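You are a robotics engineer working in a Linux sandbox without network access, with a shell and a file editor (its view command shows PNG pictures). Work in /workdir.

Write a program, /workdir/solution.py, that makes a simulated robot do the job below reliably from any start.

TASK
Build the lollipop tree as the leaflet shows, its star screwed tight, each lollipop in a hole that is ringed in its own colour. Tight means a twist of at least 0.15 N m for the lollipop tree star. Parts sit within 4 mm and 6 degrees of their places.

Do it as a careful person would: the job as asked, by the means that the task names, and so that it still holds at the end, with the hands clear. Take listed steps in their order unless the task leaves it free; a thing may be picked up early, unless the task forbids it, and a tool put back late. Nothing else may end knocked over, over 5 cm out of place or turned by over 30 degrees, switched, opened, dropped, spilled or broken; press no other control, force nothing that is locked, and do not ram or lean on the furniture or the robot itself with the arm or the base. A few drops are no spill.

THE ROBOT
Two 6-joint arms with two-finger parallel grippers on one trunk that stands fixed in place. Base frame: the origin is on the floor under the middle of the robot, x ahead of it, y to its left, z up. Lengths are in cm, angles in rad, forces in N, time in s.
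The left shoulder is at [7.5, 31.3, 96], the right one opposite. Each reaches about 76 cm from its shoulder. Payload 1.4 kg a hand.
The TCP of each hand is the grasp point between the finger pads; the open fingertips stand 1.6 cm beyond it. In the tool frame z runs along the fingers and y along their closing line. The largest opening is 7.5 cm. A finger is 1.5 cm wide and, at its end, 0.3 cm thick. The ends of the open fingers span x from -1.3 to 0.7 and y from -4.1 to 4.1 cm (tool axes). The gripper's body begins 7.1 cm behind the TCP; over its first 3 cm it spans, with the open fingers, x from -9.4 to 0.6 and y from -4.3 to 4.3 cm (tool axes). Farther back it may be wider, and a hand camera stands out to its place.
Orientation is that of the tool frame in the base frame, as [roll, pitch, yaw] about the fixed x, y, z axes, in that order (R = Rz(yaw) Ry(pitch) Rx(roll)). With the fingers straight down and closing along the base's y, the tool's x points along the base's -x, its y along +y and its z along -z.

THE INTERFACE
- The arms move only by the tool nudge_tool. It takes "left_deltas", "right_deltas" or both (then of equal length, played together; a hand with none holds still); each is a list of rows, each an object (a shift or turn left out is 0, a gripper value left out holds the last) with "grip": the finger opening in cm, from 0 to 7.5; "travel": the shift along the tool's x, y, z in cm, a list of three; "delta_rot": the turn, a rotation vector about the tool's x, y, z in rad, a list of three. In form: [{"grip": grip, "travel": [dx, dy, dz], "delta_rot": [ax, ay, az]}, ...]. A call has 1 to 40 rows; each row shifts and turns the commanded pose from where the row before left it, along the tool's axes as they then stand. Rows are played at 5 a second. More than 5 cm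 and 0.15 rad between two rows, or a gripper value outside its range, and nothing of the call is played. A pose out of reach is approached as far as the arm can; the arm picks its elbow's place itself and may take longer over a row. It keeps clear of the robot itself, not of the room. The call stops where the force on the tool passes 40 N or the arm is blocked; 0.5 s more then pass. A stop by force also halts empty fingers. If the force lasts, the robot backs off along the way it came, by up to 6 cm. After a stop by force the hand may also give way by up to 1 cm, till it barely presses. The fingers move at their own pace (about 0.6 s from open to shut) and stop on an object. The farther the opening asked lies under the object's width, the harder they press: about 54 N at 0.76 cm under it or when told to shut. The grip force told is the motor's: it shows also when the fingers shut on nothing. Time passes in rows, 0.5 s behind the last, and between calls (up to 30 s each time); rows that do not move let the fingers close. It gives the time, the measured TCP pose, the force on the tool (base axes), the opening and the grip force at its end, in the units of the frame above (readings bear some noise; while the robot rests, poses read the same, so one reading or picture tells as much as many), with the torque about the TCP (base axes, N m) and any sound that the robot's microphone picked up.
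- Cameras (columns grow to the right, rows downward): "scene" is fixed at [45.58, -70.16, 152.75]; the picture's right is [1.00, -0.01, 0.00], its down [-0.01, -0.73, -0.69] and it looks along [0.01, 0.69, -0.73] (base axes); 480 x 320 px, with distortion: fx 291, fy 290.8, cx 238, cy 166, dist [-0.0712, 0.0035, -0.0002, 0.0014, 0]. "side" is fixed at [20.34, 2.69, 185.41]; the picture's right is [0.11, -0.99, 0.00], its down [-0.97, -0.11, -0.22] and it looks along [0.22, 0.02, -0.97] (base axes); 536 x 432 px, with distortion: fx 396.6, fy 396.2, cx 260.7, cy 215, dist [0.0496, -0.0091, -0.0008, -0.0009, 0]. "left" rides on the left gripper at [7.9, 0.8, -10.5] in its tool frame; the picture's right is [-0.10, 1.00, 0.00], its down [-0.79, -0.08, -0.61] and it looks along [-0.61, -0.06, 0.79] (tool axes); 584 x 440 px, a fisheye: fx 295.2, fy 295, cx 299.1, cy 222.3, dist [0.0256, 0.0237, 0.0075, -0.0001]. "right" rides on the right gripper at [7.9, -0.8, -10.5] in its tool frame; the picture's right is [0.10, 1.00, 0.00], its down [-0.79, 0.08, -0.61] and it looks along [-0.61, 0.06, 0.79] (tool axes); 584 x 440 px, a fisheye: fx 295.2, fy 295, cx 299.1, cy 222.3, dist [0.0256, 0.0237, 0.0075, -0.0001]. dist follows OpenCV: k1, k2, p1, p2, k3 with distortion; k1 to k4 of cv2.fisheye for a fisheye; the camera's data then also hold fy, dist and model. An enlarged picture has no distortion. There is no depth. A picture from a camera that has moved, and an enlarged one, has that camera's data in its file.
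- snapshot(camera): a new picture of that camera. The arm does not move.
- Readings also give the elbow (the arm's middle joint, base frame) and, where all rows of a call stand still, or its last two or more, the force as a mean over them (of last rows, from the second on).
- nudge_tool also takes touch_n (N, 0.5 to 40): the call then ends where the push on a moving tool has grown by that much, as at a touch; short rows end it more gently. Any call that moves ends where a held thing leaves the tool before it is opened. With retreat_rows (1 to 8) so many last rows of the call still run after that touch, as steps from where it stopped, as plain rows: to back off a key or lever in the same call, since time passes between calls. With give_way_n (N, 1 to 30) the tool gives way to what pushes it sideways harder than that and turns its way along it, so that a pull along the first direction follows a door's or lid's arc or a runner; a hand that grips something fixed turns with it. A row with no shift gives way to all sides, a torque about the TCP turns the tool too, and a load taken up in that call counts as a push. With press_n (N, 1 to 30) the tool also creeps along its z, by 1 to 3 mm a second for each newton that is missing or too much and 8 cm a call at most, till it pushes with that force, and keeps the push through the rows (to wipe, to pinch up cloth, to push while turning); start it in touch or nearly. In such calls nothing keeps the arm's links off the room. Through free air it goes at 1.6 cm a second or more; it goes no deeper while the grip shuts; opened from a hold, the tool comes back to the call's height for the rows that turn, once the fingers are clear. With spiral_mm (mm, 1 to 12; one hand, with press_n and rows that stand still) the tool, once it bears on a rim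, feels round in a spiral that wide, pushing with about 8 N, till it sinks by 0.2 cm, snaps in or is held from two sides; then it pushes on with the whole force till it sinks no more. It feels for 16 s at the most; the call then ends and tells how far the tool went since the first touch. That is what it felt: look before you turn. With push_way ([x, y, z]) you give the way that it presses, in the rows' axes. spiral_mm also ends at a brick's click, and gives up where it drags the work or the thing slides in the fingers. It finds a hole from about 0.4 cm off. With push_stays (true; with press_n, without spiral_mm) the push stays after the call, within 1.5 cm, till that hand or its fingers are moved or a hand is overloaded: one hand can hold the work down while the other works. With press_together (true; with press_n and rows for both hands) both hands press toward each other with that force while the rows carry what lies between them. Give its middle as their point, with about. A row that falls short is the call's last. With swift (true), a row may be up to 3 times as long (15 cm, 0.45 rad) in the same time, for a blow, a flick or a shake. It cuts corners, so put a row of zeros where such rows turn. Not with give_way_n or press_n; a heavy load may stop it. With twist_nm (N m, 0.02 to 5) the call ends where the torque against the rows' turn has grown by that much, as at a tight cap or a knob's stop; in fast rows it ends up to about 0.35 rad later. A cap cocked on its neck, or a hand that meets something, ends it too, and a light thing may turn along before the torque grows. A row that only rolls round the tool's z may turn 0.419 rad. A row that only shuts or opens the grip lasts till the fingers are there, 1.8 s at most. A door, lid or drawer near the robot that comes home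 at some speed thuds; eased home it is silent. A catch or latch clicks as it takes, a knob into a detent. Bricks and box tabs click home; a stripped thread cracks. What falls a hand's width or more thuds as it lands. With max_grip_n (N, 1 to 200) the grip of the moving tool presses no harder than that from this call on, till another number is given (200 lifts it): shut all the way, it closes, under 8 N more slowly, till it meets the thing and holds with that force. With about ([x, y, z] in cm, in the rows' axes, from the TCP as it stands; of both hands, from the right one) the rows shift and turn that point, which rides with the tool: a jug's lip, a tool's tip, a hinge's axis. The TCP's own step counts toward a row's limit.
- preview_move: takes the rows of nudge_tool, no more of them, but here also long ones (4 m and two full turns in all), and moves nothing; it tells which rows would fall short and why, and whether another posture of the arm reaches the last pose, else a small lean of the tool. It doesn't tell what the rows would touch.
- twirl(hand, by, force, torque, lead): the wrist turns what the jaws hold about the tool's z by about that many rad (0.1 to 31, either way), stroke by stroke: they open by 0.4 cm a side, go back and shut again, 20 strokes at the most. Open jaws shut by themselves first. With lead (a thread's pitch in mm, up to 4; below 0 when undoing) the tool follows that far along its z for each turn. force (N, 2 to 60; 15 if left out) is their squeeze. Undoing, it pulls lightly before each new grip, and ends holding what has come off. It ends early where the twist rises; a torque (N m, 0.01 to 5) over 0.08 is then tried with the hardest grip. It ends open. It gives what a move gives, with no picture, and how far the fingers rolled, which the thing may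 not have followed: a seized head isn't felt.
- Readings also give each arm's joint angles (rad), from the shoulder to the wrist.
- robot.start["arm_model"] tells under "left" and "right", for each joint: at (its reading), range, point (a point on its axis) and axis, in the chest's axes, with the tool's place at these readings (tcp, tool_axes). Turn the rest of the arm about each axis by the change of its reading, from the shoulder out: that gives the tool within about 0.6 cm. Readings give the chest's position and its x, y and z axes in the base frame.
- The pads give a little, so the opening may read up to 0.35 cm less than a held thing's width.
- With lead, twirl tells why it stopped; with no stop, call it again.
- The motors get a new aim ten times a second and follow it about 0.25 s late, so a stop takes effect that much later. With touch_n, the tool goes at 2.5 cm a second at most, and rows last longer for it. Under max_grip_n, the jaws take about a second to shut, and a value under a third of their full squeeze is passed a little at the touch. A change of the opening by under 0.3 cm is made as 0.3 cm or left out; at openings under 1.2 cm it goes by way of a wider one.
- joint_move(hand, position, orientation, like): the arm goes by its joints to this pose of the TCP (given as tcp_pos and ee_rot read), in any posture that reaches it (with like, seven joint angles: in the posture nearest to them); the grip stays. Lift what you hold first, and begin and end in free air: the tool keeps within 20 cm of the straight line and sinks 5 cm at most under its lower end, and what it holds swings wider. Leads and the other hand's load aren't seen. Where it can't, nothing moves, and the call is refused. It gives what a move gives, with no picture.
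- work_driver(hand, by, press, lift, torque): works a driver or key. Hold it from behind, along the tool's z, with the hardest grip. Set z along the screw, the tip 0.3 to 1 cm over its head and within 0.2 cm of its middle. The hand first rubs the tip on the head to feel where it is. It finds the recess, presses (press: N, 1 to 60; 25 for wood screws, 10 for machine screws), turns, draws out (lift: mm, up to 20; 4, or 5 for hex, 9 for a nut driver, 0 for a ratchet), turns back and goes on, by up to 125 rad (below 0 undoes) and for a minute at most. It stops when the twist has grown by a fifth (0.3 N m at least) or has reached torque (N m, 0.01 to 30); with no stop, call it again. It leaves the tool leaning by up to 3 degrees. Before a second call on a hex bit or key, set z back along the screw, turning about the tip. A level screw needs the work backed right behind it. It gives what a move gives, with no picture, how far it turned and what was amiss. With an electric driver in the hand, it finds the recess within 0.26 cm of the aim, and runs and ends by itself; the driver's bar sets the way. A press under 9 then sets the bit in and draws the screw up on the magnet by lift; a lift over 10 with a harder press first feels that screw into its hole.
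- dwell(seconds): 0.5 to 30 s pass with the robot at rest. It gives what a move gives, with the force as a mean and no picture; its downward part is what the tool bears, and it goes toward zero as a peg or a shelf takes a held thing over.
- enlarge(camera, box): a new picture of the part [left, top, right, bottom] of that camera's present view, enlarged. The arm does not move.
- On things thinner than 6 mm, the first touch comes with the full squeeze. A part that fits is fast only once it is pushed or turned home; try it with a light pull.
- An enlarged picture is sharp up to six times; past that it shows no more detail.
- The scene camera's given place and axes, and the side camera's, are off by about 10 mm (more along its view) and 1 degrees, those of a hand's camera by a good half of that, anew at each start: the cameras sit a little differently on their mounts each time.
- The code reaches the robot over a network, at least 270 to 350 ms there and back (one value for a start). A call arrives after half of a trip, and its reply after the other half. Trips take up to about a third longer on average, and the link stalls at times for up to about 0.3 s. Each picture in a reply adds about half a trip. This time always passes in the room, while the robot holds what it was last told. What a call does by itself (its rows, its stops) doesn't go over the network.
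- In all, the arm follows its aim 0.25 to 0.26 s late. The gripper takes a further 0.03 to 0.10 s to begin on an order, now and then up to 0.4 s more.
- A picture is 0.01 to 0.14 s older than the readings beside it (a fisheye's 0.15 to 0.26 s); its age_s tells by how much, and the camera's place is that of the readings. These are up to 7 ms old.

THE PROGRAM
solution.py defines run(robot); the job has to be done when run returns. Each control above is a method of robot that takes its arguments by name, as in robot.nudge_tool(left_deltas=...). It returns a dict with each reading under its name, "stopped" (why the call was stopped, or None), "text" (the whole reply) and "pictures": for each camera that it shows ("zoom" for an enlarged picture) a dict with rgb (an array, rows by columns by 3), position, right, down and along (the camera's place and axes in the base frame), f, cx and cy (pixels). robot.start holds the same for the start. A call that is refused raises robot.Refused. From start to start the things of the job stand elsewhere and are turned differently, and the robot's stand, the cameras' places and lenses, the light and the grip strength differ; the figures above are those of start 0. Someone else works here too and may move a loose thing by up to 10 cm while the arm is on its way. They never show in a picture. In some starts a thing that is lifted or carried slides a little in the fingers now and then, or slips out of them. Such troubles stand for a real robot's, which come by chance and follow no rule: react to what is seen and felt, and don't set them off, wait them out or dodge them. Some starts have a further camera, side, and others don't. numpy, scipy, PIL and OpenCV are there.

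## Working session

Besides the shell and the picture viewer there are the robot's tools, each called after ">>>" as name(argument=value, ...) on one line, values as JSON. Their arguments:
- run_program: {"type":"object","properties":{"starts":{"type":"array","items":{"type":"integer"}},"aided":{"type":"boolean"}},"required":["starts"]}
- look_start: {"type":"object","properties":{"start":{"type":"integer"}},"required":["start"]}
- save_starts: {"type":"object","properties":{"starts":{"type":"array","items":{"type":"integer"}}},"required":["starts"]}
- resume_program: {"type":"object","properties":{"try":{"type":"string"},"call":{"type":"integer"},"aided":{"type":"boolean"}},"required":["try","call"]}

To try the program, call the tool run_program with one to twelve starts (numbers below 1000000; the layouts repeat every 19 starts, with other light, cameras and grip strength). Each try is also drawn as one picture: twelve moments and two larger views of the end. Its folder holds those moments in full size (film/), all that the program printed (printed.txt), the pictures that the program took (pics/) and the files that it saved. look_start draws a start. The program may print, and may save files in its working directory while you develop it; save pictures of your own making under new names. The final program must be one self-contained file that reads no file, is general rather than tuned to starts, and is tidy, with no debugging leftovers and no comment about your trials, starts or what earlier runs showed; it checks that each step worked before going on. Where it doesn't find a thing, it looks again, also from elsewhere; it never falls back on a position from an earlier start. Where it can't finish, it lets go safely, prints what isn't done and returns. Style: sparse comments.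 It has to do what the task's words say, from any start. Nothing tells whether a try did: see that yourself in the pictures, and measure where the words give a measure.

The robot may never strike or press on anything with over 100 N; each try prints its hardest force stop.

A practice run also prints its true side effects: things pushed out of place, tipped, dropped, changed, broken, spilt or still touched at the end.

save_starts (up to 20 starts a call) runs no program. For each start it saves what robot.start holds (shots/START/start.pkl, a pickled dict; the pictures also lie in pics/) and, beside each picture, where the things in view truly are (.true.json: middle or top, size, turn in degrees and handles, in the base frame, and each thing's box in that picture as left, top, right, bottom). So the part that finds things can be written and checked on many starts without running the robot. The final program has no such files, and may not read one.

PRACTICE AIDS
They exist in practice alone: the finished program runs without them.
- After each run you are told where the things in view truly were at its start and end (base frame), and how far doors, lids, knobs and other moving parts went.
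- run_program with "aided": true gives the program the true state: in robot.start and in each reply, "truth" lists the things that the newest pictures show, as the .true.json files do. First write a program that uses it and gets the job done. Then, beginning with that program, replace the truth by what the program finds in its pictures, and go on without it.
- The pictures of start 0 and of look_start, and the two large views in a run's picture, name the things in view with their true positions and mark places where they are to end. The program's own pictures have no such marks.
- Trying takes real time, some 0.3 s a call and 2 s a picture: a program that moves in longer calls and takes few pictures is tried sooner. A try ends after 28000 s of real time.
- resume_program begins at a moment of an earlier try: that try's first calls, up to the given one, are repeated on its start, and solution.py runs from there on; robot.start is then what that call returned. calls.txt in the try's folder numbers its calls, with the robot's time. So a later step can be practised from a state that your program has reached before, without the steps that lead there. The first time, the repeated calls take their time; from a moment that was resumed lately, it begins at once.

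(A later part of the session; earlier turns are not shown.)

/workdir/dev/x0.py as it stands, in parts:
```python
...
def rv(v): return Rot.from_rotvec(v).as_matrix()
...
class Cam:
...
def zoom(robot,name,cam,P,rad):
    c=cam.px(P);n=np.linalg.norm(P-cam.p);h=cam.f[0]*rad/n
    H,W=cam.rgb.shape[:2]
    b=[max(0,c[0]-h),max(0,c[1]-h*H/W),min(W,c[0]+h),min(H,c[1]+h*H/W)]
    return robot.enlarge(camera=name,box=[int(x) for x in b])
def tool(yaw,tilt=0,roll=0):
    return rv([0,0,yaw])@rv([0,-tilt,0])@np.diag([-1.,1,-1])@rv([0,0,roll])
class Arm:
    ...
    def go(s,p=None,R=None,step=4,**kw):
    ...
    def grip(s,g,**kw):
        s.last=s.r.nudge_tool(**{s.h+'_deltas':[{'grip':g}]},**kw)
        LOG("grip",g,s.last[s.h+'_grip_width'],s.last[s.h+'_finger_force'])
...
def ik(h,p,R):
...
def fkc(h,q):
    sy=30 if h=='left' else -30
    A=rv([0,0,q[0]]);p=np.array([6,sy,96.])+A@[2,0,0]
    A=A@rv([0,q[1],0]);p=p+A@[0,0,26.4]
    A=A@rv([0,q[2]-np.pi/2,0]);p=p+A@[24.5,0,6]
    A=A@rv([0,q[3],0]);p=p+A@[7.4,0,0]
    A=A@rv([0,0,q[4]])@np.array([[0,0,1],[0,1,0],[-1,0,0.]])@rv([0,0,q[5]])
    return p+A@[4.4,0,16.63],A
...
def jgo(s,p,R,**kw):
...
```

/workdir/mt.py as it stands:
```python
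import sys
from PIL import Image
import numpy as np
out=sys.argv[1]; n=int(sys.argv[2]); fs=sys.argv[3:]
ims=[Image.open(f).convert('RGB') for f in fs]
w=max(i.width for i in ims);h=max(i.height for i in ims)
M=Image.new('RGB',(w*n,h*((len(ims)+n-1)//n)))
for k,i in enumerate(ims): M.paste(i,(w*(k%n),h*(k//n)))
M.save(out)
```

View /workdir/a.png

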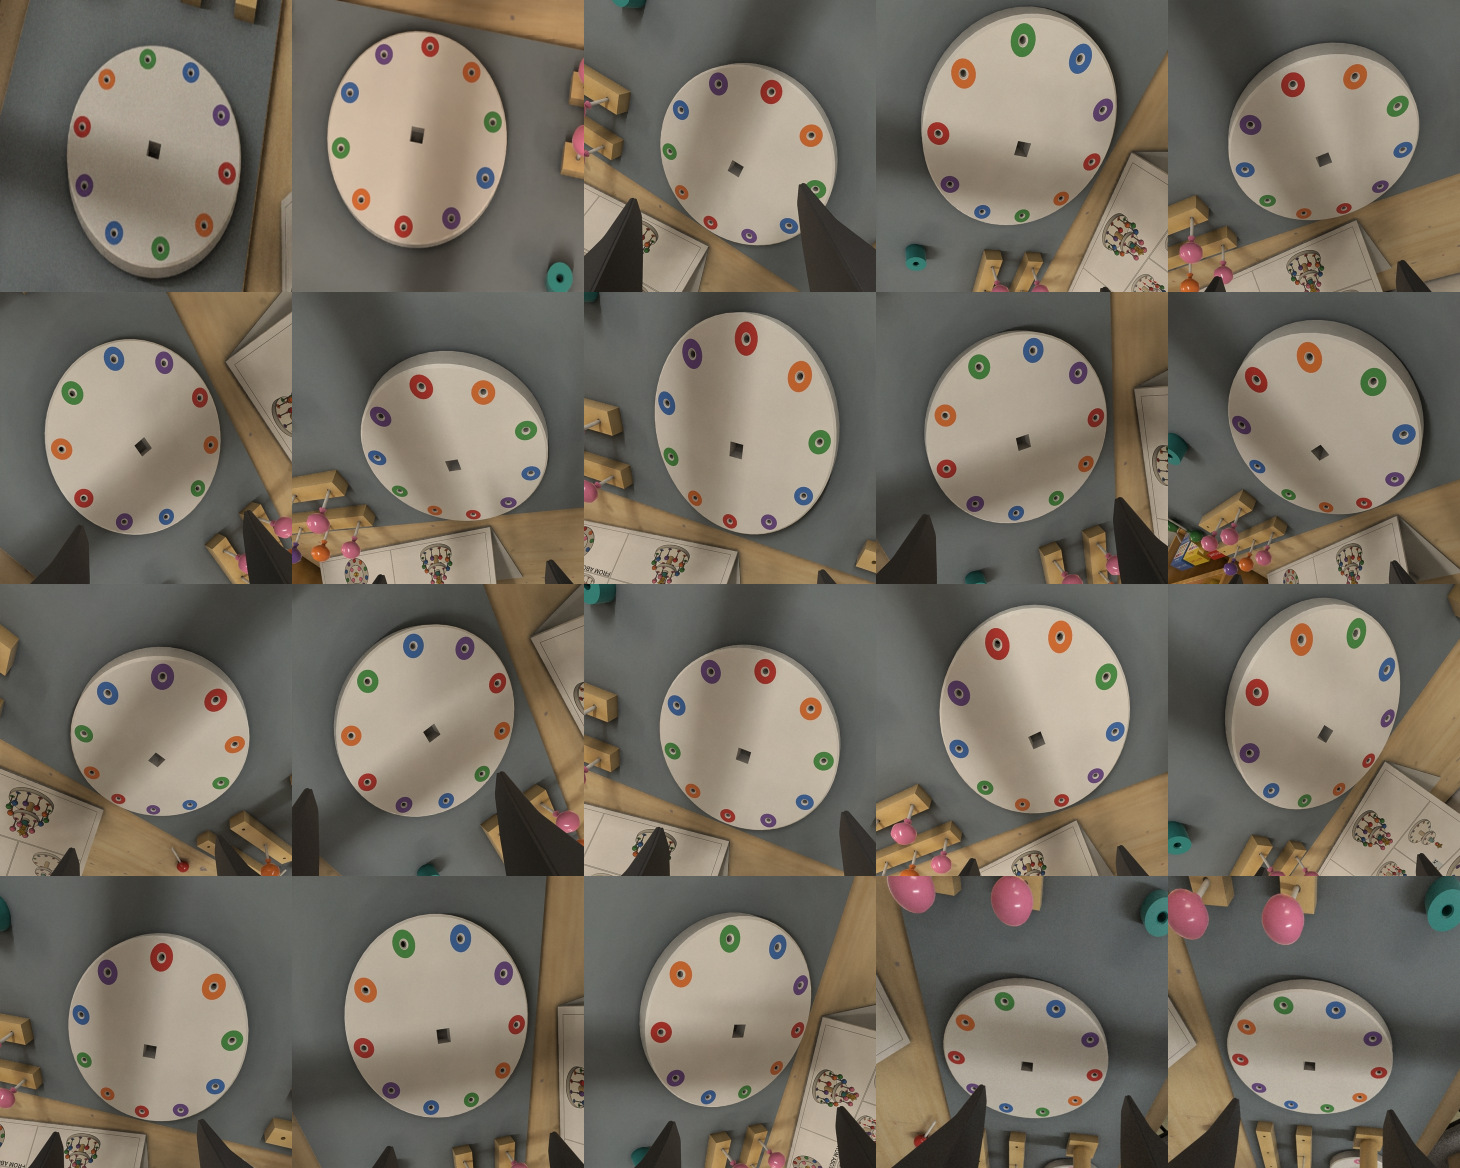

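```bash
cd /workdir; cat dev/x0.py > t.py; cat >> t.py <<'E'
from scipy import ndimage as ndi
from scipy.optimize import least_squares
def rings(rgb):
    im=cv2.GaussianBlur(rgb.astype(np.float32),(0,0),.8)+4
    L=np.log(im);ch=L-L.mean(2,keepdims=True)
    v=im.mean(2);br=(v>np.percentile(v,85))
    w=np.median(ch[br],0);c=ch-w;s=np.linalg.norm(c,axis=2)
    m=ndi.binary_fill_holes(s>.2);lab,n=ndi.label(m);out=[]
    for i,sl in enumerate(ndi.find_objects(lab)):
        k=lab==i+1
        if not 40<k.sum()<5000: continue
        o=ndi.binary_dilation(k,iterations=4)&~ndi.binary_dilation(k,iterations=2)
        if np.percentile(s[o],90)>.1 or np.median(v[o])<.5*np.median(v[br]): continue
        col=np.median(c[k&(s>.2)],0)
        if np.linalg.norm(col)<.3: continue
        kk=ndi.binary_dilation(k,iterations=2)&(s>.5*np.linalg.norm(col))
        kk=ndi.binary_fill_holes(kk)
        y,x=np.nonzero(kk);out.append((x.mean(),y.mean(),kk.sum(),col,np.median(im[k&(s>.2)],0)/np.median(im[o],0)))
    return out
import sys
RES={}
for run,B in(('16',[43,0,76.5]),('17',[43,5,76.5])):
  D=pickle.load(open(f'runs/005_start{run}/D.pkl','rb'));O=[]
  for d in D:
    c=Cam(d[2]);r=rings(c.rgb)
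    P=[]
    for x,y,a,col,ratio in r:
        ray=c.R@[(x-c.c[0])/c.f[0],(y-c.c[1])/c.f[1],1];P.append(c.p+ray*(76.5-c.p[2])/ray[2])
    P=np.array(P);keep=np.linalg.norm(P-B,axis=1)<13
    P=P[keep];r=[a for a,k in zip(r,keep) if k]
    f=least_squares(lambda x:np.linalg.norm(P[:,:2]-x[:2],axis=1)-x[2],[*B[:2],8.5],loss='soft_l1',f_scale=.1).x
    ang=np.arctan2(P[:,1]-f[1],P[:,0]-f[0]);k=np.round(ang/(np.pi/5)).astype(int)%10
    good=np.abs(np.linalg.norm(P[:,:2]-f[:2],axis=1)-f[2])<.6
    if d[1] is None or len(O)in(2,18):
        print(d[0],len(P),f)
        for kk in np.argsort(k)[:5]: print('   ',k[kk],r[kk][3],r[kk][4])
    O.append((d[0],d[1],c,k[good],np.array([a[:2] for a in r])[good],f))
  print(np.array([o[-1] for o in O[2:]]).T)
  RES[run]=[(o[0],o[1],dict(p=o[2].p,R=o[2].R,f=o[2].f,c=o[2].c),o[3],o[4]) for o in O]
pickle.dump(RES,open('res.pkl','wb'))
E
python3 t.py
```

```text
scene 10 [43.68  0.02  8.69]
    0 [ 0.62 -0.27 -0.34] [0.84 0.34 0.32]
    1 [-0.   -0.28  0.28] [0.53 0.4  0.69]
    2 [-0.42 -0.02  0.44] [0.35 0.53 0.84]
    3 [-0.2   0.37 -0.16] [0.39 0.69 0.41]
    4 [ 0.5  -0.01 -0.49] [0.97 0.58 0.36]
side 10 [43.85  2.75  8.94]
    0 [ 0.66 -0.29 -0.37] [0.85 0.33 0.31]
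    1 [ 0.   -0.28  0.28] [0.53 0.4  0.7 ]
    2 [-0.44 -0.01  0.46] [0.34 0.53 0.85]
    3 [-0.21  0.38 -0.17] [0.38 0.68 0.4 ]
    4 [ 0.55  0.   -0.55] [0.98 0.57 0.33]
left 10 [43.31  1.43  9.2 ]
    0 [ 0.62 -0.27 -0.35] [0.85 0.35 0.32]
    1 [-0.   -0.28  0.28] [0.53 0.41 0.7 ]
    2 [-0.44 -0.01  0.45] [0.34 0.53 0.83]
    3 [-0.22  0.39 -0.17] [0.39 0.69 0.4 ]
    4 [ 0.58  0.02 -0.6 ] [0.98 0.56 0.3 ]
right 8 [43.4   4.51  9.08]
    0 [ 0.62 -0.28 -0.35] [0.84 0.34 0.32]
    1 [-0.01 -0.26  0.26] [0.55 0.43 0.71]
    4 [ 0.47 -0.01 -0.45] [0.97 0.58 0.36]
    5 [ 0.63 -0.29 -0.35] [0.84 0.33 0.31]
    6 [ 0.02 -0.28  0.27] [0.53 0.41 0.7 ]
[[43.31 42.85 42.66 42.77 43.67 43.66 43.28 43.68 42.61 43.51 43.43 43.05 42.48 43.26 42.76 43.07 43.4  43.71 43.43 44.45 44.9  43.4  43.63 42.94 43.77 44.22
  43.97 43.29 43.52 44.66 43.81 43.38]
 [ 1.43  0.69  1.3   1.04  0.8   0.49  0.8   0.19  1.46  0.76  1.28  1.    1.28  1.12  0.93  1.07  4.51  4.81  4.73  3.43  3.01  3.87  1.24  1.99  1.65  3.48
   1.91  3.48  1.44  2.52  1.73  1.18]
 [ 9.2   9.19  8.97  9.06  9.28  9.4   9.21  9.52  8.9   9.26  9.17  9.17  8.92  9.25  9.13  9.15  9.08  9.12  9.1   8.92  8.99  8.82  8.77  8.84  8.75  8.94
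   8.85  8.78  8.71  8.86  8.78  8.72]]
scene 9 [42.23  3.54  9.11]
    0 [ 0.59 -0.27 -0.31] [0.83 0.34 0.33]
    1 [-0.02 -0.27  0.28] [0.54 0.42 0.72]
    2 [-0.41 -0.01  0.42] [0.37 0.56 0.86]
    3 [-0.19  0.32 -0.13] [0.42 0.7  0.46]
    4 [ 0.41 -0.02 -0.38] [0.96 0.62 0.43]
side 10 [43.82  6.97  8.76]
    0 [ 0.65 -0.3  -0.35] [0.84 0.32 0.31]
    1 [-0.01 -0.29  0.3 ] [0.53 0.4  0.72]
    2 [-0.48  0.01  0.47] [0.33 0.54 0.86]
    3 [-0.23  0.39 -0.16] [0.37 0.69 0.4 ]
    4 [ 0.54  0.01 -0.55] [0.98 0.58 0.33]
left 10 [44.34  5.93  8.67]
    0 [ 0.59 -0.28 -0.31] [0.84 0.34 0.34]
    1 [-0.01 -0.27  0.29] [0.54 0.42 0.72]
    2 [-0.42 -0.01  0.43] [0.37 0.55 0.87]
    3 [-0.23  0.38 -0.15] [0.38 0.7  0.41]
    4 [ 0.55  0.01 -0.56] [0.98 0.58 0.33]
right 10 [43.77  7.51  8.94]
    0 [ 0.57 -0.27 -0.3 ] [0.84 0.36 0.35]
    1 [-0.01 -0.25  0.26] [0.59 0.47 0.75]
    2 [-0.35 -0.02  0.37] [0.41 0.58 0.85]
    3 [-0.18  0.31 -0.13] [0.44 0.71 0.47]
    4 [ 0.42 -0.03 -0.39] [0.98 0.62 0.43]
[[44.34 43.77 44.41 42.94 44.42 44.42 42.77 42.95 43.66 44.63 44.16 42.47 44.03 44.19 44.46 44.37 43.77 43.85 43.57 44.06 44.25 44.11 44.51 43.71 44.8  43.76
  43.85 44.1  44.51 44.22 44.1  44.35]
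 [ 5.93  5.29  6.36  6.53  6.27  6.49  6.22  6.94  7.45  5.19  7.61  6.52  6.29  6.52  6.38  6.34  7.51  7.73  7.81  8.01  8.28  7.92  7.92  8.07  8.35  7.63
   8.04  7.56  8.08  8.12  8.12  8.33]
 [ 8.67  8.69  8.62  8.43  8.64  8.67  8.49  8.55  8.56  8.88  8.61  8.45  8.63  8.6   8.61  8.63  8.94  8.96  8.94  9.03  9.09  9.04  9.    8.93  9.09  8.97
   8.95  9.04  9.04  9.03  8.98  9.13]]
```

```bash
cd /workdir; cat dev/x0.py > t.py; cat >> t.py <<'E'
from scipy.optimize import least_squares
RES=pickle.load(open('res.pkl','rb'))
def frames(h,q):
    sy=30 if h=='left' else -30
    F=[];A=np.eye(3);p=np.array([6,sy,96.]);F.append((p,A[:,2]))
    A=rv([0,0,q[0]]);p=p+A@[2,0,0];F.append((p,A[:,1]))
    A=A@rv([0,q[1],0]);p=p+A@[0,0,26.4];F.append((p,A[:,1]))
    A=A@rv([0,q[2]-np.pi/2,0]);p=p+A@[24.5,0,6];F.append((p,A[:,1]))
    A=A@rv([0,q[3],0]);p=p+A@[7.4,0,0];F.append((p,A[:,2]))
    A=A@rv([0,0,q[4]]);F.append((p,A[:,0]))
    A=A@np.array([[0,0,1],[0,1,0],[-1,0,0.]])@rv([0,0,q[5]])
    return F,p+A@[4.4,0,16.63],A
def grav(h,q):
    F,p,A=frames(h,q)
    M=[(1,1.4,(F[1][0]+F[2][0])/2),(2,1.,(F[2][0]+F[3][0])/2),(3,.45,(F[3][0]+F[4][0])/2),(4,.4,F[4][0]+A[:,2]*2),(5,.8,p+A@[-3,0,-9])]
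    return np.array([sum(m*np.cross(c-F[j][0],[0,0,-.098])@F[j][1] for k,m,c in M if k>=j) for j in range(6)])
for run,B in(('16',[43,2,76.5]),('17',[43,7,76.5])):
  for h in('left','right'):
    O=[o for o in RES[run] if o[0]==h and len(o[3])>5]
    Q=[];T=[];X=[];Pn=[]
    for o in O:
        p=np.array(o[1][h+'_tcp_pos']);R=Rot.from_euler('xyz',o[1][h+'_ee_rot']).as_matrix();c=o[2]
        Q.append(ik(h,p,R));X.append((R.T@(c['p']-p),R.T@c['R']));T.append(grav(h,Q[-1]))
    def res(x,i,P,R,rad=9.):
        o=O[i];a=o[3]*np.pi/5;W=np.array(B)+rad*np.c_[np.cos(a),np.sin(a),0*a]
        q=(W-P)@R;return (q[:,:2]/q[:,2:]*o[2]['f']+o[2]['c']-o[4]).ravel()*600/o[2]['f'][0]
    E=[]
    for i,o in enumerate(O):
        f=least_squares(lambda x:res(x,i,o[2]['p']+x[:3],rv(x[3:])@o[2]['R']),np.zeros(6),loss='soft_l1',f_scale=.5)
        E.append([*f.x[:3],*np.degrees(f.x[3:]),f.fun.std()])
    E=np.array(E);Q=np.array(Q);T=np.array(T)
    if run=='16' and h=='left': print(np.c_[E,Q])
    print(run,h,'mean',E.mean(0),'sd',E.std(0))
    dirn=np.sign(np.diff(np.vstack([Q[:1]*0,Q]),axis=0))
    for name,use in(('off',0),('off+cam',1),('+grav',2),('+backlash',3),('+base',4)):
        def model(x,i):
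            dq=x[:6]+(use>1)*x[12:18]*T[i]+(use>2)*x[18:24]*np.where(np.abs(T[i])>.1,np.sign(T[i]),dirn[i])
            p,R=fkc(h,Q[i]+dq)
            if use>3: p=p+x[25:28];R=R
            return p+R@(X[i][0]+(use>0)*x[6:9]),R@rv((use>0)*x[9:12])@X[i][1]
        pr=np.r_[[.04]*6,[.4]*3,[.01]*3,[.01]*6,[.01]*6,.3,[.5]*3]
        f=least_squares(lambda x:np.r_[np.concatenate([res(x,i,*model(x,i),9+x[24]) for i in range(len(O))]),x/pr],np.zeros(28),x_scale=pr)
        x=f.x
        print('  ',name,'rms px %.2f'%f.fun[:-28].std(),np.degrees(x[:6]),x[6:9],np.degrees(x[9:12]),*([np.degrees(x[12:18]),np.degrees(x[18:24]),x[24:]] if use>1 else [x[24]]))
E
python3 t.py
```

```text
[[-0.94 -0.43 -1.22  2.77 -2.47 -2.56  1.29 -0.4   0.22  1.77  0.86 -0.44 -0.97]
 [-0.41 -0.26 -0.22  3.03 -2.4  -2.38  0.04 -0.68  0.12  1.54  1.03 -0.1   0.47]
 [-0.63 -0.04 -0.88  3.34 -2.35 -2.62  0.02 -0.93  0.13  1.59  1.07  0.28 -0.64]
 [-0.52 -0.82  0.08  3.47 -1.86 -2.74  0.04 -0.99  0.31  1.55  1.02  0.39  1.06]
 [-0.64  0.03 -0.91  3.46 -2.24 -2.29  0.04 -0.62 -0.13  1.98  0.76  0.01 -0.5 ]
 [-0.69 -0.14 -1.01  2.91 -1.88 -2.67  0.04 -0.28  0.31  1.47  1.04 -0.34 -0.63]
 [-0.42 -0.49  0.02  3.   -1.71 -2.96  0.04 -0.78  0.22  1.48  1.18  0.17  0.86]
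 [-0.41 -0.11 -0.68  2.9  -2.28 -2.25  0.06 -0.3   0.16  1.74  0.81 -0.48  0.13]
 [-0.93 -0.2  -1.37  3.34 -1.57 -3.14  0.04 -0.88  0.54  1.14  1.32  0.35 -1.67]
 [-0.48 -0.66  0.12  3.09 -1.59 -3.12  0.04 -0.75  0.11  1.69  1.06  0.17  1.24]
 [-1.04 -0.21 -1.12  2.74 -2.15 -3.09  0.03 -0.47  0.22  1.51  1.17 -0.23 -0.91]
 [-0.49 -0.12 -0.79  2.99 -1.6  -3.03  0.04 -0.68  0.63  0.92  1.36  0.1  -0.43]
 [-0.47 -0.21 -0.46  3.73 -2.27 -2.45  0.05 -1.09  0.27  1.58  0.96  0.54 -0.2 ]
 [-0.77 -0.23 -1.14  2.88 -2.15 -2.85  0.06 -0.49  0.41  1.4   1.05 -0.22 -0.75]
 [-0.32 -0.57 -0.05  2.87 -1.78 -3.02  0.05 -0.79  0.6   0.91  1.41  0.12  0.71]
 [-0.42 -0.27 -0.18  3.55 -2.13 -2.5   0.03 -0.98  0.1   1.82  0.84  0.39  0.32]]
16 left mean [-0.6  -0.3  -0.61  3.13 -2.03 -2.73  0.12] sd [0.21 0.23 0.5  0.3  0.3  0.3  0.3 ]
   off rms px 2.79 [-0.77  0.27  0.77 -0.39  1.55  2.8 ] [0. 0. 0.] [0. 0. 0.] -0.010198908240418792
   off+cam rms px 1.11 [-0.98  0.67  0.46 -0.26  2.07  2.56] [ 0.12 -0.43  0.22] [-0.32 -0.31  0.36] -0.08650452220324337
   +grav rms px 1.06 [-0.97  0.49  0.05 -0.03  2.05  2.58] [ 0.16 -0.41  0.45] [-0.29 -0.35  0.34] [ 0.   -0.    0.04  0.16  0.42  0.7 ] [0. 0. 0. 0. 0. 0.] [-0.09  0.    0.    0.  ]
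   +backlash rms px 0.91 [-0.98  0.56 -0.02 -0.    2.06  2.52] [ 0.17 -0.41  0.64] [-0.29 -0.49  0.37] [0.   0.01 0.03 0.26 0.32 0.43] [-0.06  0.04 -0.   -0.    0.05 -0.08] [-0.15  0.    0.    0.  ]
   +base rms px 0.68 [-0.35  0.1   1.12 -0.    2.12  3.06] [ 0.03 -0.39  0.27] [-0.23 -0.33  0.4 ] [ 0.    0.02 -0.18  0.37 -0.4  -0.36] [-0.05  0.01  0.07 -0.    0.04 -0.07] [-0.14 -0.35 -0.44 -0.63]
16 right mean [-1.81  0.07  0.39 -1.32 -1.16 -0.75  0.11] sd [0.6  1.21 0.43 0.33 0.49 0.14 0.29]
   off rms px 7.63 [ 1.01  3.09  0.09 -1.38 -1.14  2.27] [0. 0. 0.] [0. 0. 0.] -0.8713783582640957
   off+cam rms px 1.11 [ 0.5   0.72  1.26 -1.15 -1.32  0.97] [ 1.42  0.34 -1.3 ] [-0.09 -0.3  -0.15] -0.16403320822547726
   +grav rms px 0.88 [ 0.47 -0.94  7.27 -2.62 -1.27  0.97] [ 1.3   0.41 -1.4 ] [ 0.04 -0.06 -0.16] [ 0.    0.06 -0.76  0.93  0.06  0.43] [0. 0. 0. 0. 0. 0.] [-0.14  0.    0.    0.  ]
   +backlash rms px 0.80 [ 0.48 -0.77  5.64 -2.2  -1.26  0.9 ] [ 1.26  0.37 -1.18] [-0.05 -0.03 -0.08] [-0.    0.05 -0.61  0.82  0.48  0.27] [-0.04 -0.05  0.35  0.    0.02  0.02] [-0.16  0.    0.    0.  ]
   +base rms px 0.74 [ 0.11 -1.15  3.37 -1.43 -1.3   0.55] [ 1.14  0.32 -1.4 ] [-0.16  0.06 -0.08] [ 0.    0.07 -0.26  0.24 -0.07  0.28] [-0.05 -0.07  0.21 -0.    0.02  0.03] [-0.18 -0.16  0.3  -0.72]
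17 left mean [-2.09  0.46  1.26 -0.52 -0.31  2.95  0.11] sd [0.54 0.82 0.4  0.61 0.71 0.22 0.26]
   off rms px 6.87 [-0.22  3.82 -1.43  0.02  0.59 -2.77] [0. 0. 0.] [0. 0. 0.] -1.041788646296336
   off+cam rms px 1.42 [-0.41  1.33  0.7  -1.2   0.69 -2.71] [ 1.21  0.46 -2.14] [ 0.4  -0.25 -0.7 ] -0.23448701133494096
   +grav rms px 0.93 [-0.39 -1.59  1.03 -1.03  0.65 -2.96] [ 0.97  0.42 -1.25] [ 0.25  0.34 -0.44] [0.   0.09 0.12 0.18 2.16 0.47] [0. 0. 0. 0. 0. 0.] [-0.24  0.    0.    0.  ]
   +backlash rms px 0.81 [-0.38 -1.26  1.18 -0.93  0.63 -2.91] [ 0.99  0.46 -1.11] [ 0.33  0.24 -0.47] [-0.    0.09  0.03  0.31  2.27  0.62] [-0.06 -0.08  0.07 -0.06  0.01 -0.02] [-0.29  0.    0.    0.  ]
   +base rms px 0.51 [-0.13 -0.09  1.82 -1.1   0.71 -2.82] [ 0.96  0.42 -1.72] [ 0.22  0.37 -0.34] [ 0.   -0.01 -0.26  0.38  0.57 -0.34] [-0.06 -0.01  0.11 -0.07  0.01 -0.  ] [-0.15 -0.75  0.17 -0.43]
17 right mean [-0.76 -0.46  0.43 -1.52  0.1   1.3   0.14] sd [0.36 0.26 0.2  0.57 0.25 0.1  0.37]
   off rms px 4.19 [-0.44 -0.68  1.85 -0.3   0.49 -2.34] [0. 0. 0.] [0. 0. 0.] -0.17312537942824802
   off+cam rms px 1.04 [-0.39  0.89  1.15 -0.35  0.5  -1.67] [ 0.08  0.18 -1.26] [ 0.45 -0.4  -0.28] -0.11425337339297813
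   +grav rms px 0.96 [-0.38 -0.61  2.9  -0.73  0.51 -1.65] [-0.02  0.22 -0.84] [ 0.53 -0.18 -0.28] [ 0.    0.06 -0.19  0.61  0.88  0.52] [0. 0. 0. 0. 0. 0.] [-0.13  0.    0.    0.  ]
   +backlash rms px 0.90 [-0.35 -0.34  1.69 -0.27  0.49 -1.66] [-0.03  0.17 -0.65] [ 0.46 -0.19 -0.25] [-0.    0.04 -0.07  0.55  1.34  0.41] [-0.04 -0.02  0.11 -0.02  0.    0.03] [-0.15  0.    0.    0.  ]
   +base rms px 0.83 [-0.34 -1.61  0.08  0.84  0.44 -1.67] [-0.19  0.18 -1.  ] [ 0.44 -0.12 -0.23] [ 0.    0.09  0.2  -0.03  0.75  0.46] [-0.04 -0.1   0.01 -0.03  0.01  0.03] [-0.2   0.27  0.3  -1.22]
```

```bash
cd /workdir; sed -n '1,/^for run,B/p' t.py | head -n -1 > dev/x1.py; cat dev/x1.py > t.py; cat >> t.py <<'E'
S=[]
for run,B in(('16',[43,2,76.5]),('17',[43,7,76.5])):
  for h in('left','right'):
    V=[]
    for o in RES[run]:
        if o[0]!=h or len(o[3])<6: continue
        p=np.array(o[1][h+'_tcp_pos']);R=Rot.from_euler('xyz',o[1][h+'_ee_rot']).as_matrix();c=o[2]
        q=ik(h,p,R);a=o[3]*np.pi/5;W=np.c_[np.cos(a),np.sin(a),0*a]
        def res(x):
            k=(9*W+B-c['p']-x[:3])@rv(x[3:])@c['R'];return (k[:,:2]/k[:,2:]*c['f']+c['c']-o[4]).ravel()
        f=least_squares(res,np.zeros(6),loss='soft_l1',f_scale=.3)
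        if f.fun.std()>.3: continue
        V.append((q,R.T@(c['p']-p),R.T@c['R'],(c['p']+f.x[:3]-B)/9,rv(f.x[3:])@c['R'],grav(h,q)))
    S.append((h,np.array(B),V))
for name,use in(('off+cam',1),('+grav',2),('+backlash',3),('+geom',4)):
    def res(x,show=False):
        out=[];g=x[:22];
        for n,(h,B,V) in enumerate(S):
            y=x[22+15*n:37+15*n];Q=np.array([v[0] for v in V]);dirn=np.sign(np.diff(np.vstack([Q[:1]*0,Q]),axis=0));E=[]
            for i,(q,tc,Rc,u,Rt,T) in enumerate(V):
                dq=y[:6]+(use>1)*g[:6]*T+(use>2)*(g[6:12]*np.where(np.abs(T)>.1,np.sign(T),0)+g[16:22]*np.where(np.abs(T)>.1,0,dirn[i]))
                p,R=fkc(h,q+dq);p=p+(use>3)*y[12:15]
                P=p+R@(tc+y[6:9]);RR=R@rv(y[9:12])@Rc
                Pt=B+g[12:15]+u*(9+g[15])
                w=Rot.from_matrix(Rt@RR.T).as_rotvec()
                E.append(np.r_[(Pt-P)/.05,w/.002])
            out.append(np.ravel(E))
            if show: print('   ',h,np.degrees(y[:6]),y[6:9],np.degrees(y[9:12]),y[12:15],'sd mm',np.std(E,0)[:3]*.5,'deg',np.std(E,0)[3:]*.115)
        return np.r_[np.concatenate(out),x/pr]
    pr=np.r_[[.01]*6,[.01]*6,[1,1,1,.5],[.01]*6,np.tile(np.r_[[.04]*6,[.4]*3,[.01]*3,[.3]*3],4)]
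    f=least_squares(res,np.zeros(len(pr)),x_scale=pr,max_nfev=8);x=f.x
    print(name,f.cost,np.degrees(x[:6]),np.degrees(x[6:12]),np.degrees(x[16:22]),x[12:16]);res(x,True)
E
python3 t.py
```

```text
off+cam 465.26466721077213 [0. 0. 0. 0. 0. 0.] [0. 0. 0. 0. 0. 0.] [-0. -0.  0. -0. -0. -0.] [ 0.8   0.02  0.16 -0.11]
    left [-0.97  0.96 -0.31 -0.27  2.88  2.62] [-0.04 -0.27  0.52] [ 0.1  -0.1   0.36] [0. 0. 0.] sd mm [1.01 0.44 0.97] deg [0.22 0.12 0.12]
    right [ 0.69  0.51  1.32 -1.8  -2.24  1.05] [ 1.2   0.24 -1.41] [-0.26  0.14 -0.07] [ 0.  0. -0.] sd mm [0.5  0.5  1.47] deg [0.24 0.09 0.15]
    left [-0.1  -0.4   1.73 -2.12  0.99 -2.72] [ 0.99  0.39 -2.  ] [ 0.24  0.35 -0.37] [-0. -0. -0.] sd mm [0.72 0.5  0.73] deg [0.07 0.07 0.08]
    right [-0.3   1.    0.25 -0.18 -0.34 -1.74] [-0.07  0.06 -0.97] [ 0.25 -0.1  -0.16] [0. 0. 0.] sd mm [0.74 0.77 1.53] deg [0.08 0.07 0.12]
+grav 421.41843782108816 [ 0.   -0.01  0.4  -0.13 -0.49  0.71] [-0.  0.  0. -0. -0.  0.] [ 0.  0. -0.  0. -0. -0.] [ 0.86  0.04  0.19 -0.13]
    left [-0.89  1.14 -2.76 -0.09  2.82  2.69] [-0.07 -0.28  0.62] [ 0.08 -0.18  0.36] [ 0. -0. -0.] sd mm [0.9  0.43 0.86] deg [0.17 0.16 0.12]
    right [ 0.67  0.74 -1.23 -1.58 -2.24  1.05] [ 1.17  0.24 -1.28] [-0.28  0.12 -0.08] [-0. -0.  0.] sd mm [0.52 0.46 1.4 ] deg [0.18 0.13 0.13]
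    left [-0.04 -0.23 -0.72 -1.94  0.97 -2.68] [ 0.96  0.4  -1.89] [ 0.22  0.27 -0.36] [ 0. -0.  0.] sd mm [0.67 0.4  0.76] deg [0.09 0.11 0.08]
    right [-0.32  1.26 -2.35  0.06 -0.34 -1.74] [-0.1   0.06 -0.86] [ 0.22 -0.13 -0.17] [0. 0. 0.] sd mm [0.74 0.82 1.41] deg [0.08 0.12 0.11]
+backlash 406.5828301557715 [ 0.   -0.01  0.41 -0.17 -0.33  0.34] [-0.    0.16 -0.38 -0.11 -0.04 -0.  ] [-0.06 -0.    0.    0.07 -0.03  0.01] [ 0.85  0.02  0.27 -0.15]
    left [-0.91  1.08 -2.54  0.09  2.82  2.68] [-0.09 -0.28  0.59] [ 0.08 -0.2   0.36] [-0.  0. -0.] sd mm [0.85 0.4  0.84] deg [0.17 0.16 0.1 ]
    right [ 0.68  0.63 -0.94 -1.44 -2.23  1.04] [ 1.13  0.24 -1.31] [-0.28  0.12 -0.07] [ 0.  0. -0.] sd mm [0.51 0.38 1.43] deg [0.17 0.13 0.12]
    left [-0.08 -0.31 -0.5  -1.76  0.97 -2.7 ] [ 0.94  0.4  -1.9 ] [ 0.22  0.26 -0.36] [-0. -0. -0.] sd mm [0.65 0.33 0.75] deg [0.09 0.11 0.07]
    right [-0.32  1.16 -2.06  0.21 -0.32 -1.76] [-0.14  0.06 -0.88] [ 0.22 -0.14 -0.17] [0. 0. 0.] sd mm [0.73 0.77 1.43] deg [0.08 0.11 0.11]
+geom 271.5318922117911 [ 0.   -0.   -0.19  0.35 -0.31  0.26] [-0.   -0.02  0.25 -0.04 -0.04  0.  ] [-0.04  0.   -0.   -0.06 -0.03 -0.02] [ 0.57 -0.08  1.15 -0.2 ]
    left [-0.44  0.12  0.61  0.47  2.69  3.13] [-0.16 -0.26  0.4 ] [ 0.08 -0.2   0.33] [-0.02 -0.72  0.07] sd mm [0.35 0.32 0.78] deg [0.12 0.05 0.1 ]
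    right [ 0.26 -0.19  1.29 -0.28 -2.16  0.7 ] [ 1.05  0.25 -1.45] [-0.31  0.14 -0.12] [-0.04  0.46 -0.24] sd mm [0.45 0.39 1.38] deg [0.12 0.06 0.12]
    left [-0.05 -0.1   0.74 -0.6   0.95 -2.71] [ 0.88  0.39 -1.69] [ 0.21  0.27 -0.33] [-0.32 -0.09  0.23] sd mm [0.33 0.17 0.57] deg [0.09 0.09 0.07]
    right [-0.25 -0.16  1.34  0.71 -0.33 -1.67] [-0.21  0.09 -1.13] [ 0.24 -0.15 -0.18] [ 0.32  0.37 -0.16] sd mm [0.45 0.46 1.22] deg [0.07 0.11 0.11]
```

```bash
cd /workdir; cat dev/x0.py > solution.py; cat >> solution.py <<'E'
def run(robot):
    L=Arm(robot,'left');R=Arm(robot,'right')
    side=Cam(robot.start['pictures']['side']);scene=Cam(robot.start['pictures']['scene'])
    for g in(7.5,5,3,0):
        L.grip(g);robot.snapshot(camera='left')
    R.jgo([22,-40,101],tool(0))
    L.jgo([38,8,98],tool(-.5));L.go([42,6,84])
    r=L.go([42,6,76],step=.5,touch_n=6);print('base top',r['text'][:300])
    L.go([42,6,84]);L.go([38,13.5,84],tool(-.5))
    r=L.go([38,13.5,74],step=.5,touch_n=6);print('mat',r['left_tcp_pos'],r['stopped'])
    L.go(L.p+[0,0,1.0])
    zoom(robot,'side',side,np.array([43,2,76.5]),20)
    for i in range(6):
        r=L.go(L.p+[.45,-.9,0],step=.5);print(r['left_tcp_pos'],r['left_ft_force'],r['stopped'])
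        if r['stopped'] or np.linalg.norm(r['left_ft_force'])>22: break
    L.go(L.p+[-1,2,0]);L.go(L.p+[0,0,18])
    L.jgo([30,35,100],tool(0))
    zoom(robot,'side',side,np.array([43,2,76.5]),20)
    # gripper seen by the other hand
    L.grip(3)
    R.jgo([36,-17,108],tool(1.2,1.0))
    for yaw in(0,-1.57,-2.7):
        L.jgo([36,8,97],tool(yaw));robot.snapshot(camera='right')
E
```

```text
(no output)
```

>>> run_program(starts=[16])

```text
start 16: the program crashed; ended at 8 s after 9 calls; force stops 0; side effects: none; picture: runs/006_start16/film.png
truly, at the start (base frame, cm): lollipop tree trunk middle [33.0, 20.0, 83.0], turned -90.0 degrees; lollipop tree upper tier middle [33.2, 31.4, 76.4], turned -38.0 degrees; lollipop tree bead middle [33.0, -16.0, 76.2], turned -90.0 degrees; red ball lollipop middle [45.7, 42.0, 76.2], turned -23.0 degrees; orange ball lollipop middle [51.6, -22.4, 79.3], turned -90.0 degrees; green ball lollipop middle [42.3, -37.0, 76.2], turned 88.0 degrees; blue ball lollipop middle [53.4, 45.7, 75.3], turned 127.0 degrees; purple ball lollipop middle [51.6, -28.4, 79.3], turned -90.0 degrees; red ball lollipop middle [60.6, 21.8, 75.3], turned -29.0 degrees; orange ball lollipop middle [44.4, 26.4, 79.3], turned -90.0 degrees; green ball lollipop middle [42.4, -41.3, 76.2], turned -145.0 degrees; blue ball lollipop middle [40.0, 46.2, 75.3], turned -90.0 degrees; purple ball lollipop middle [50.6, 40.8, 76.2], turned 127.0 degrees; pink ball lollipop middle [44.6, -16.5, 79.3], turned -90.0 degrees; pink ball lollipop middle [35.2, 43.7, 76.2], turned 91.0 degrees; pink ball lollipop middle [51.4, -16.4, 79.3], turned -90.0 degrees
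truly, at the end (base frame, cm): lollipop tree trunk middle [33.0, 20.0, 83.0], turned -90.0 degrees; lollipop tree upper tier middle [33.2, 31.4, 76.4], turned -38.0 degrees; lollipop tree bead middle [33.0, -16.0, 76.2], turned -90.0 degrees; red ball lollipop middle [45.7, 42.0, 76.2], turned -23.0 degrees; orange ball lollipop middle [51.6, -22.4, 79.3], turned -90.0 degrees; green ball lollipop middle [42.3, -37.0, 76.2], turned 88.0 degrees; blue ball lollipop middle [53.4, 45.7, 75.3], turned 127.0 degrees; purple ball lollipop middle [51.6, -28.4, 79.3], turned -90.0 degrees; red ball lollipop middle [60.6, 21.8, 75.3], turned -29.0 degrees; orange ball lollipop middle [44.4, 26.4, 79.3], turned -90.0 degrees; green ball lollipop middle [42.4, -41.3, 76.2], turned -145.0 degrees; blue ball lollipop middle [40.0, 46.2, 75.3], turned -90.0 degrees; purple ball lollipop middle [50.6, 40.8, 76.2], turned 127.0 degrees; pink ball lollipop middle [44.6, -16.5, 79.3], turned -90.0 degrees; pink ball lollipop middle [35.2, 43.7, 76.2], turned 91.0 degrees; pink ball lollipop middle [51.4, -16.4, 79.3], turned -90.0 degrees
Traceback (most recent call last):
  File "solution.py", line 94, in run
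    L.jgo([38,8,98],tool(-.5));L.go([42,6,84])
    ~~~~~^^^^^^^^^^^^^^^^^^^^^
  File "solution.py", line 73, in jgo
    assert ok(q1,0),q1
           ~~^^^^^^
AssertionError: [-0.59  0.68  0.91  1.55  0.   -0.09]
```

```bash
cd /workdir; ls runs/006*/pics | grep png | tr '\n' ' '; python3 mt.py a.png 3 $(ls runs/006*/pics/*.png | tail -n +5)
```

```text
000_left.png 000_right.png 000_scene.png 000_side.png 002_left.png 004_left.png 006_left.png 009_left.png 
```

View /workdir/a.png

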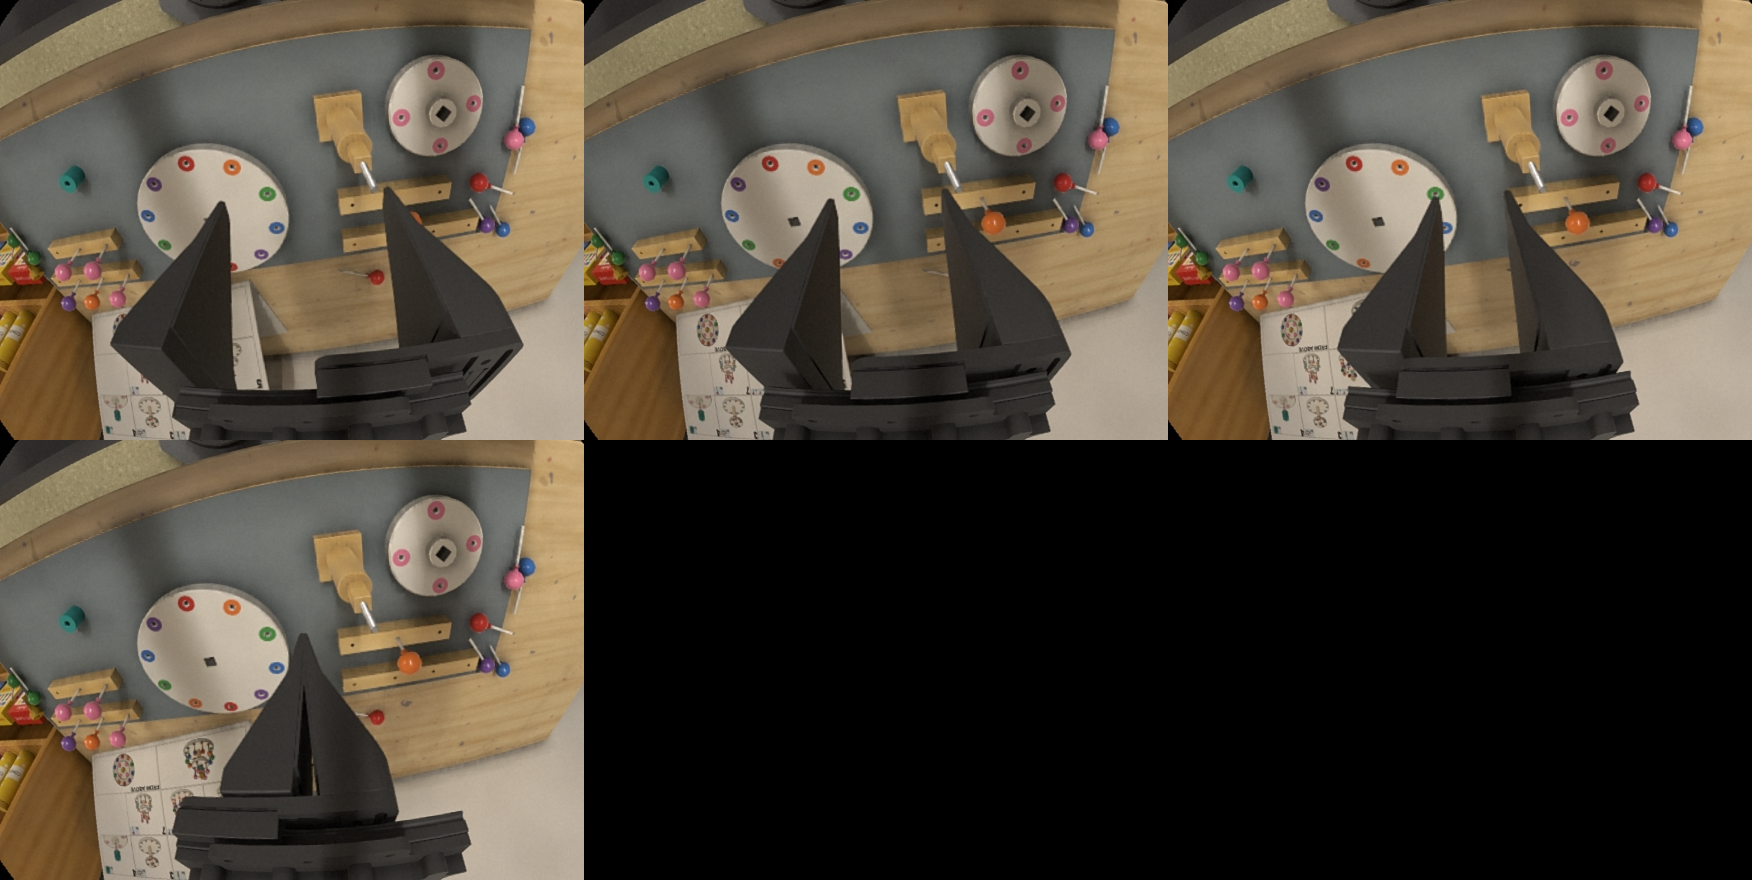

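```bash
cd /workdir; cat dev/x0.py > t.py; cat >> t.py <<'E'
for h,p,R in [('left',[38,8,95],tool(-.5)),('left',[42,6,84],tool(-.5)),('right',[36,-17,108],tool(1.2,1.0)),('right',[30,-17,100],tool(1.2,1.0))]+[('left',[34,10,95],tool(y)) for y in(0,-1.57,-2.5,1)]: print(ik(h,np.array(p,float),R))
E
python3 t.py
sed -i 's/L.jgo(\[38,8,98\]/L.jgo([38,8,95]/; s/    for g in(7.5,5,3,0):/    for g in(0,):/; s/L.jgo(\[36,8,97\]/L.jgo([34,10,95]/; s/-1.57,-2.7/-1.57,-2.5/; s/R.jgo(\[36,-17,108\]/R.jgo([32,-12,100]/; s/L.p+\[0,0,18\]/L.p+[0,0,17]/' solution.py
```

```text
[-0.59  0.65  1.07  1.41  0.   -0.09]
[-0.58  0.91  1.07  1.16  0.   -0.08]
[ 0.08 -0.19  1.81  0.93  0.86 -0.84]
[ 0.11 -0.46  2.31  0.67  0.84 -0.8 ]
[-0.55  0.42  1.43  1.29  0.   -0.55]
[-0.72  0.39  1.48  1.27  0.    0.85]
[-0.75  0.24  1.68  1.23  0.    1.75]
[-0.49  0.28  1.62  1.24  0.   -1.49]
```

>>> run_program(starts=[16])

```text
start 16: the program ran to its end; ended at 42 s after 29 calls; force stops 0; side effects: none; picture: runs/007_start16/film.png
truly, at the start (base frame, cm): lollipop tree trunk middle [33.0, 20.0, 83.0], turned -90.0 degrees; lollipop tree upper tier middle [33.2, 31.4, 76.4], turned -38.0 degrees; lollipop tree bead middle [33.0, -16.0, 76.2], turned -90.0 degrees; red ball lollipop middle [45.7, 42.0, 76.2], turned -23.0 degrees; orange ball lollipop middle [51.6, -22.4, 79.3], turned -90.0 degrees; green ball lollipop middle [42.3, -37.0, 76.2], turned 88.0 degrees; blue ball lollipop middle [53.4, 45.7, 75.3], turned 127.0 degrees; purple ball lollipop middle [51.6, -28.4, 79.3], turned -90.0 degrees; red ball lollipop middle [60.6, 21.8, 75.3], turned -29.0 degrees; orange ball lollipop middle [44.4, 26.4, 79.3], turned -90.0 degrees; green ball lollipop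 middle [42.4, -41.3, 76.2], turned -145.0 degrees; blue ball lollipop middle [40.0, 46.2, 75.3], turned -90.0 degrees; purple ball lollipop middle [50.6, 40.8, 76.2], turned 127.0 degrees; pink ball lollipop middle [44.6, -16.5, 79.3], turned -90.0 degrees; pink ball lollipop middle [35.2, 43.7, 76.2], turned 91.0 degrees; pink ball lollipop middle [51.4, -16.4, 79.3], turned -90.0 degrees
truly, at the end (base frame, cm): lollipop tree trunk middle [33.0, 20.0, 83.0], turned -90.0 degrees; lollipop tree upper tier middle [33.2, 31.4, 76.4], turned -38.0 degrees; lollipop tree bead middle [33.0, -16.0, 76.2], turned -90.0 degrees; red ball lollipop middle [45.7, 42.0, 76.2], turned -23.0 degrees; orange ball lollipop middle [51.6, -22.4, 79.3], turned -90.0 degrees; green ball lollipop middle [42.3, -37.0, 76.2], turned 88.0 degrees; blue ball lollipop middle [53.4, 45.7, 75.3], turned 127.0 degrees; purple ball lollipop middle [51.6, -28.4, 79.3], turned -90.0 degrees; red ball lollipop middle [60.6, 21.8, 75.3], turned -29.0 degrees; orange ball lollipop middle [44.4, 26.4, 79.3], turned -90.0 degrees; green ball lollipop middle [42.4, -41.3, 76.2], turned -145.0 degrees; blue ball lollipop middle [40.0, 46.2, 75.3], turned -90.0 degrees; purple ball lollipop middle [50.6, 40.8, 76.2], turned 127.0 degrees; pink ball lollipop middle [44.6, -16.5, 79.3], turned -90.0 degrees; pink ball lollipop middle [35.2, 43.7, 76.2], turned 91.0 degrees; pink ball lollipop middle [51.4, -16.4, 79.3], turned -90.0 degrees
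base top clock: 7.9
left_tcp_pos: [42.12, 5.76, 83.28]
left_ee_rot: [3.14, 0.007, 2.643]
left_ft_force: [0.5, -0.4, -0.7]
left_torque: [0.0, -0.02, 0.01]
left_grip_width: 0.0
left_finger_force: 40.7
left_joint angles: [0.583, 0.916, 0.0, 1.084, 1.134, 1.573, 0.084]
left_elbow: [25.11, 17.38, 112.1]
right_tcp
mat [37.84, 13.78, 83.19] stopped in row 4 (left hand): the force on the tool changed by as much as was asked; the commanded pose now lies on the row's line, as far along as the tool got
[38.36, 12.85, 84.39] [-2.8, 1.8, -0.1] None
[38.85, 11.98, 84.4] [-3.1, 3.2, -0.5] None
[39.33, 11.14, 84.34] [-5.2, 4.5, -0.2] None
[39.86, 10.26, 84.39] [-3.6, 2.0, -0.1] None
[40.23, 9.37, 84.37] [-4.9, 3.7, -0.4] None
[40.74, 8.42, 84.37] [-3.3, 2.9, 0.2] None
```

```bash
cd /workdir; rm a.png; python3 mt.py a.png 3 $(ls runs/007*/pics/*.png | tail -n +6); tail -22 runs/007*/log.txt | cut -c1-200
```

```text
right [ 22. -40. 101.] err [-0.03  0.05 -0.02] [-0.21 -0.11 -0.32] F [3.2, -1.5, 2.3] None
left [38.  8. 95.] err [ 0.14 -0.08  0.02] [-0.   -0.19  0.25] F [5.4, -4.0, 1.9] None
left [42.  6. 84.] err [ 0.07 -0.31 -0.14] [ 0.03 -0.14 -0.03] F [-7.5, 4.1, -0.8] None
left [42.  6. 76.] err [ 0.12 -0.24  7.28] [-0.11 -0.4   0.08] F [0.5, -0.4, -0.7] stopped in row 4 (left hand): the force on the tool changed by as much as was asked; the commanded pose now lies on t
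left [42.  6. 84.] err [-0.24  0.28 -0.31] [ 0.48  0.65 -0.  ] F [-5.6, 3.0, -1.5] None
left [38.  13.5 84. ] err [-0.14  0.24 -0.05] [0.32 0.15 0.14] F [6.9, -4.2, -0.8] None
left [38.  13.5 74. ] err [-0.16  0.28  9.19] [0.19 0.16 0.02] F [0.0, 0.0, -0.6] stopped in row 4 (left hand): the force on the tool changed by as much as was asked; the commanded pose now lies on th
left [37.84 13.78 84.19] err [-0.08  0.06 -0.16] [0.27 0.5  0.06] F [-4.7, 3.1, -1.9] None
left [38.29 12.88 84.19] err [ 0.07 -0.03  0.2 ] [-0.05 -0.1  -0.  ] F [-2.8, 1.8, -0.1] None
left [38.74 11.98 84.19] err [0.11 0.   0.21] [-0.05 -0.1  -0.  ] F [-3.1, 3.2, -0.5] None
left [39.19 11.08 84.19] err [0.14 0.06 0.15] [-0.05 -0.1  -0.  ] F [-5.2, 4.5, -0.2] None
left [39.64 10.18 84.19] err [0.22 0.08 0.2 ] [-0.05 -0.1  -0.  ] F [-3.6, 2.0, -0.1] None
left [40.09  9.28 84.19] err [0.14 0.09 0.18] [-0.05 -0.1  -0.  ] F [-4.9, 3.7, -0.4] None
left [40.54  8.38 84.19] err [0.2  0.04 0.18] [-0.05 -0.1  -0.  ] F [-3.3, 2.9, 0.2] None
left [39.54 10.38 84.19] err [-0.   -0.09 -0.01] [0.16 0.3  0.06] F [5.8, -3.3, -0.6] None
left [ 39.54  10.38 101.19] err [ 0.27 -0.07 -3.76] [-0.16 -0.3   0.06] F [-4.0, 3.7, -2.8] None
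left [ 30.  35. 100.] err [ 0.43 -0.08 -4.05] [ 0.03 -0.   -0.09] F [6.3, 1.9, 1.2] None
grip 3 3.0 0.0
right [ 32. -12. 100.] err [ 0.27 -0.08 -0.09] [-0.27  0.09 -0.73] F [4.3, -0.9, 3.7] None
left [34. 10. 95.] err [-0.19 -0.11 -3.87] [-0.72  0.4  -0.09] F [-3.2, 3.4, -1.3] None
left [34. 10. 95.] err [ 0.16  0.11 -4.04] [0.11 0.32 0.37] F [-2.3, 2.4, -1.1] None
left [34. 10. 95.] err [ 0.19  0.14 -4.11] [0.1  0.22 0.25] F [-3.9, 3.4, -1.2] None
```

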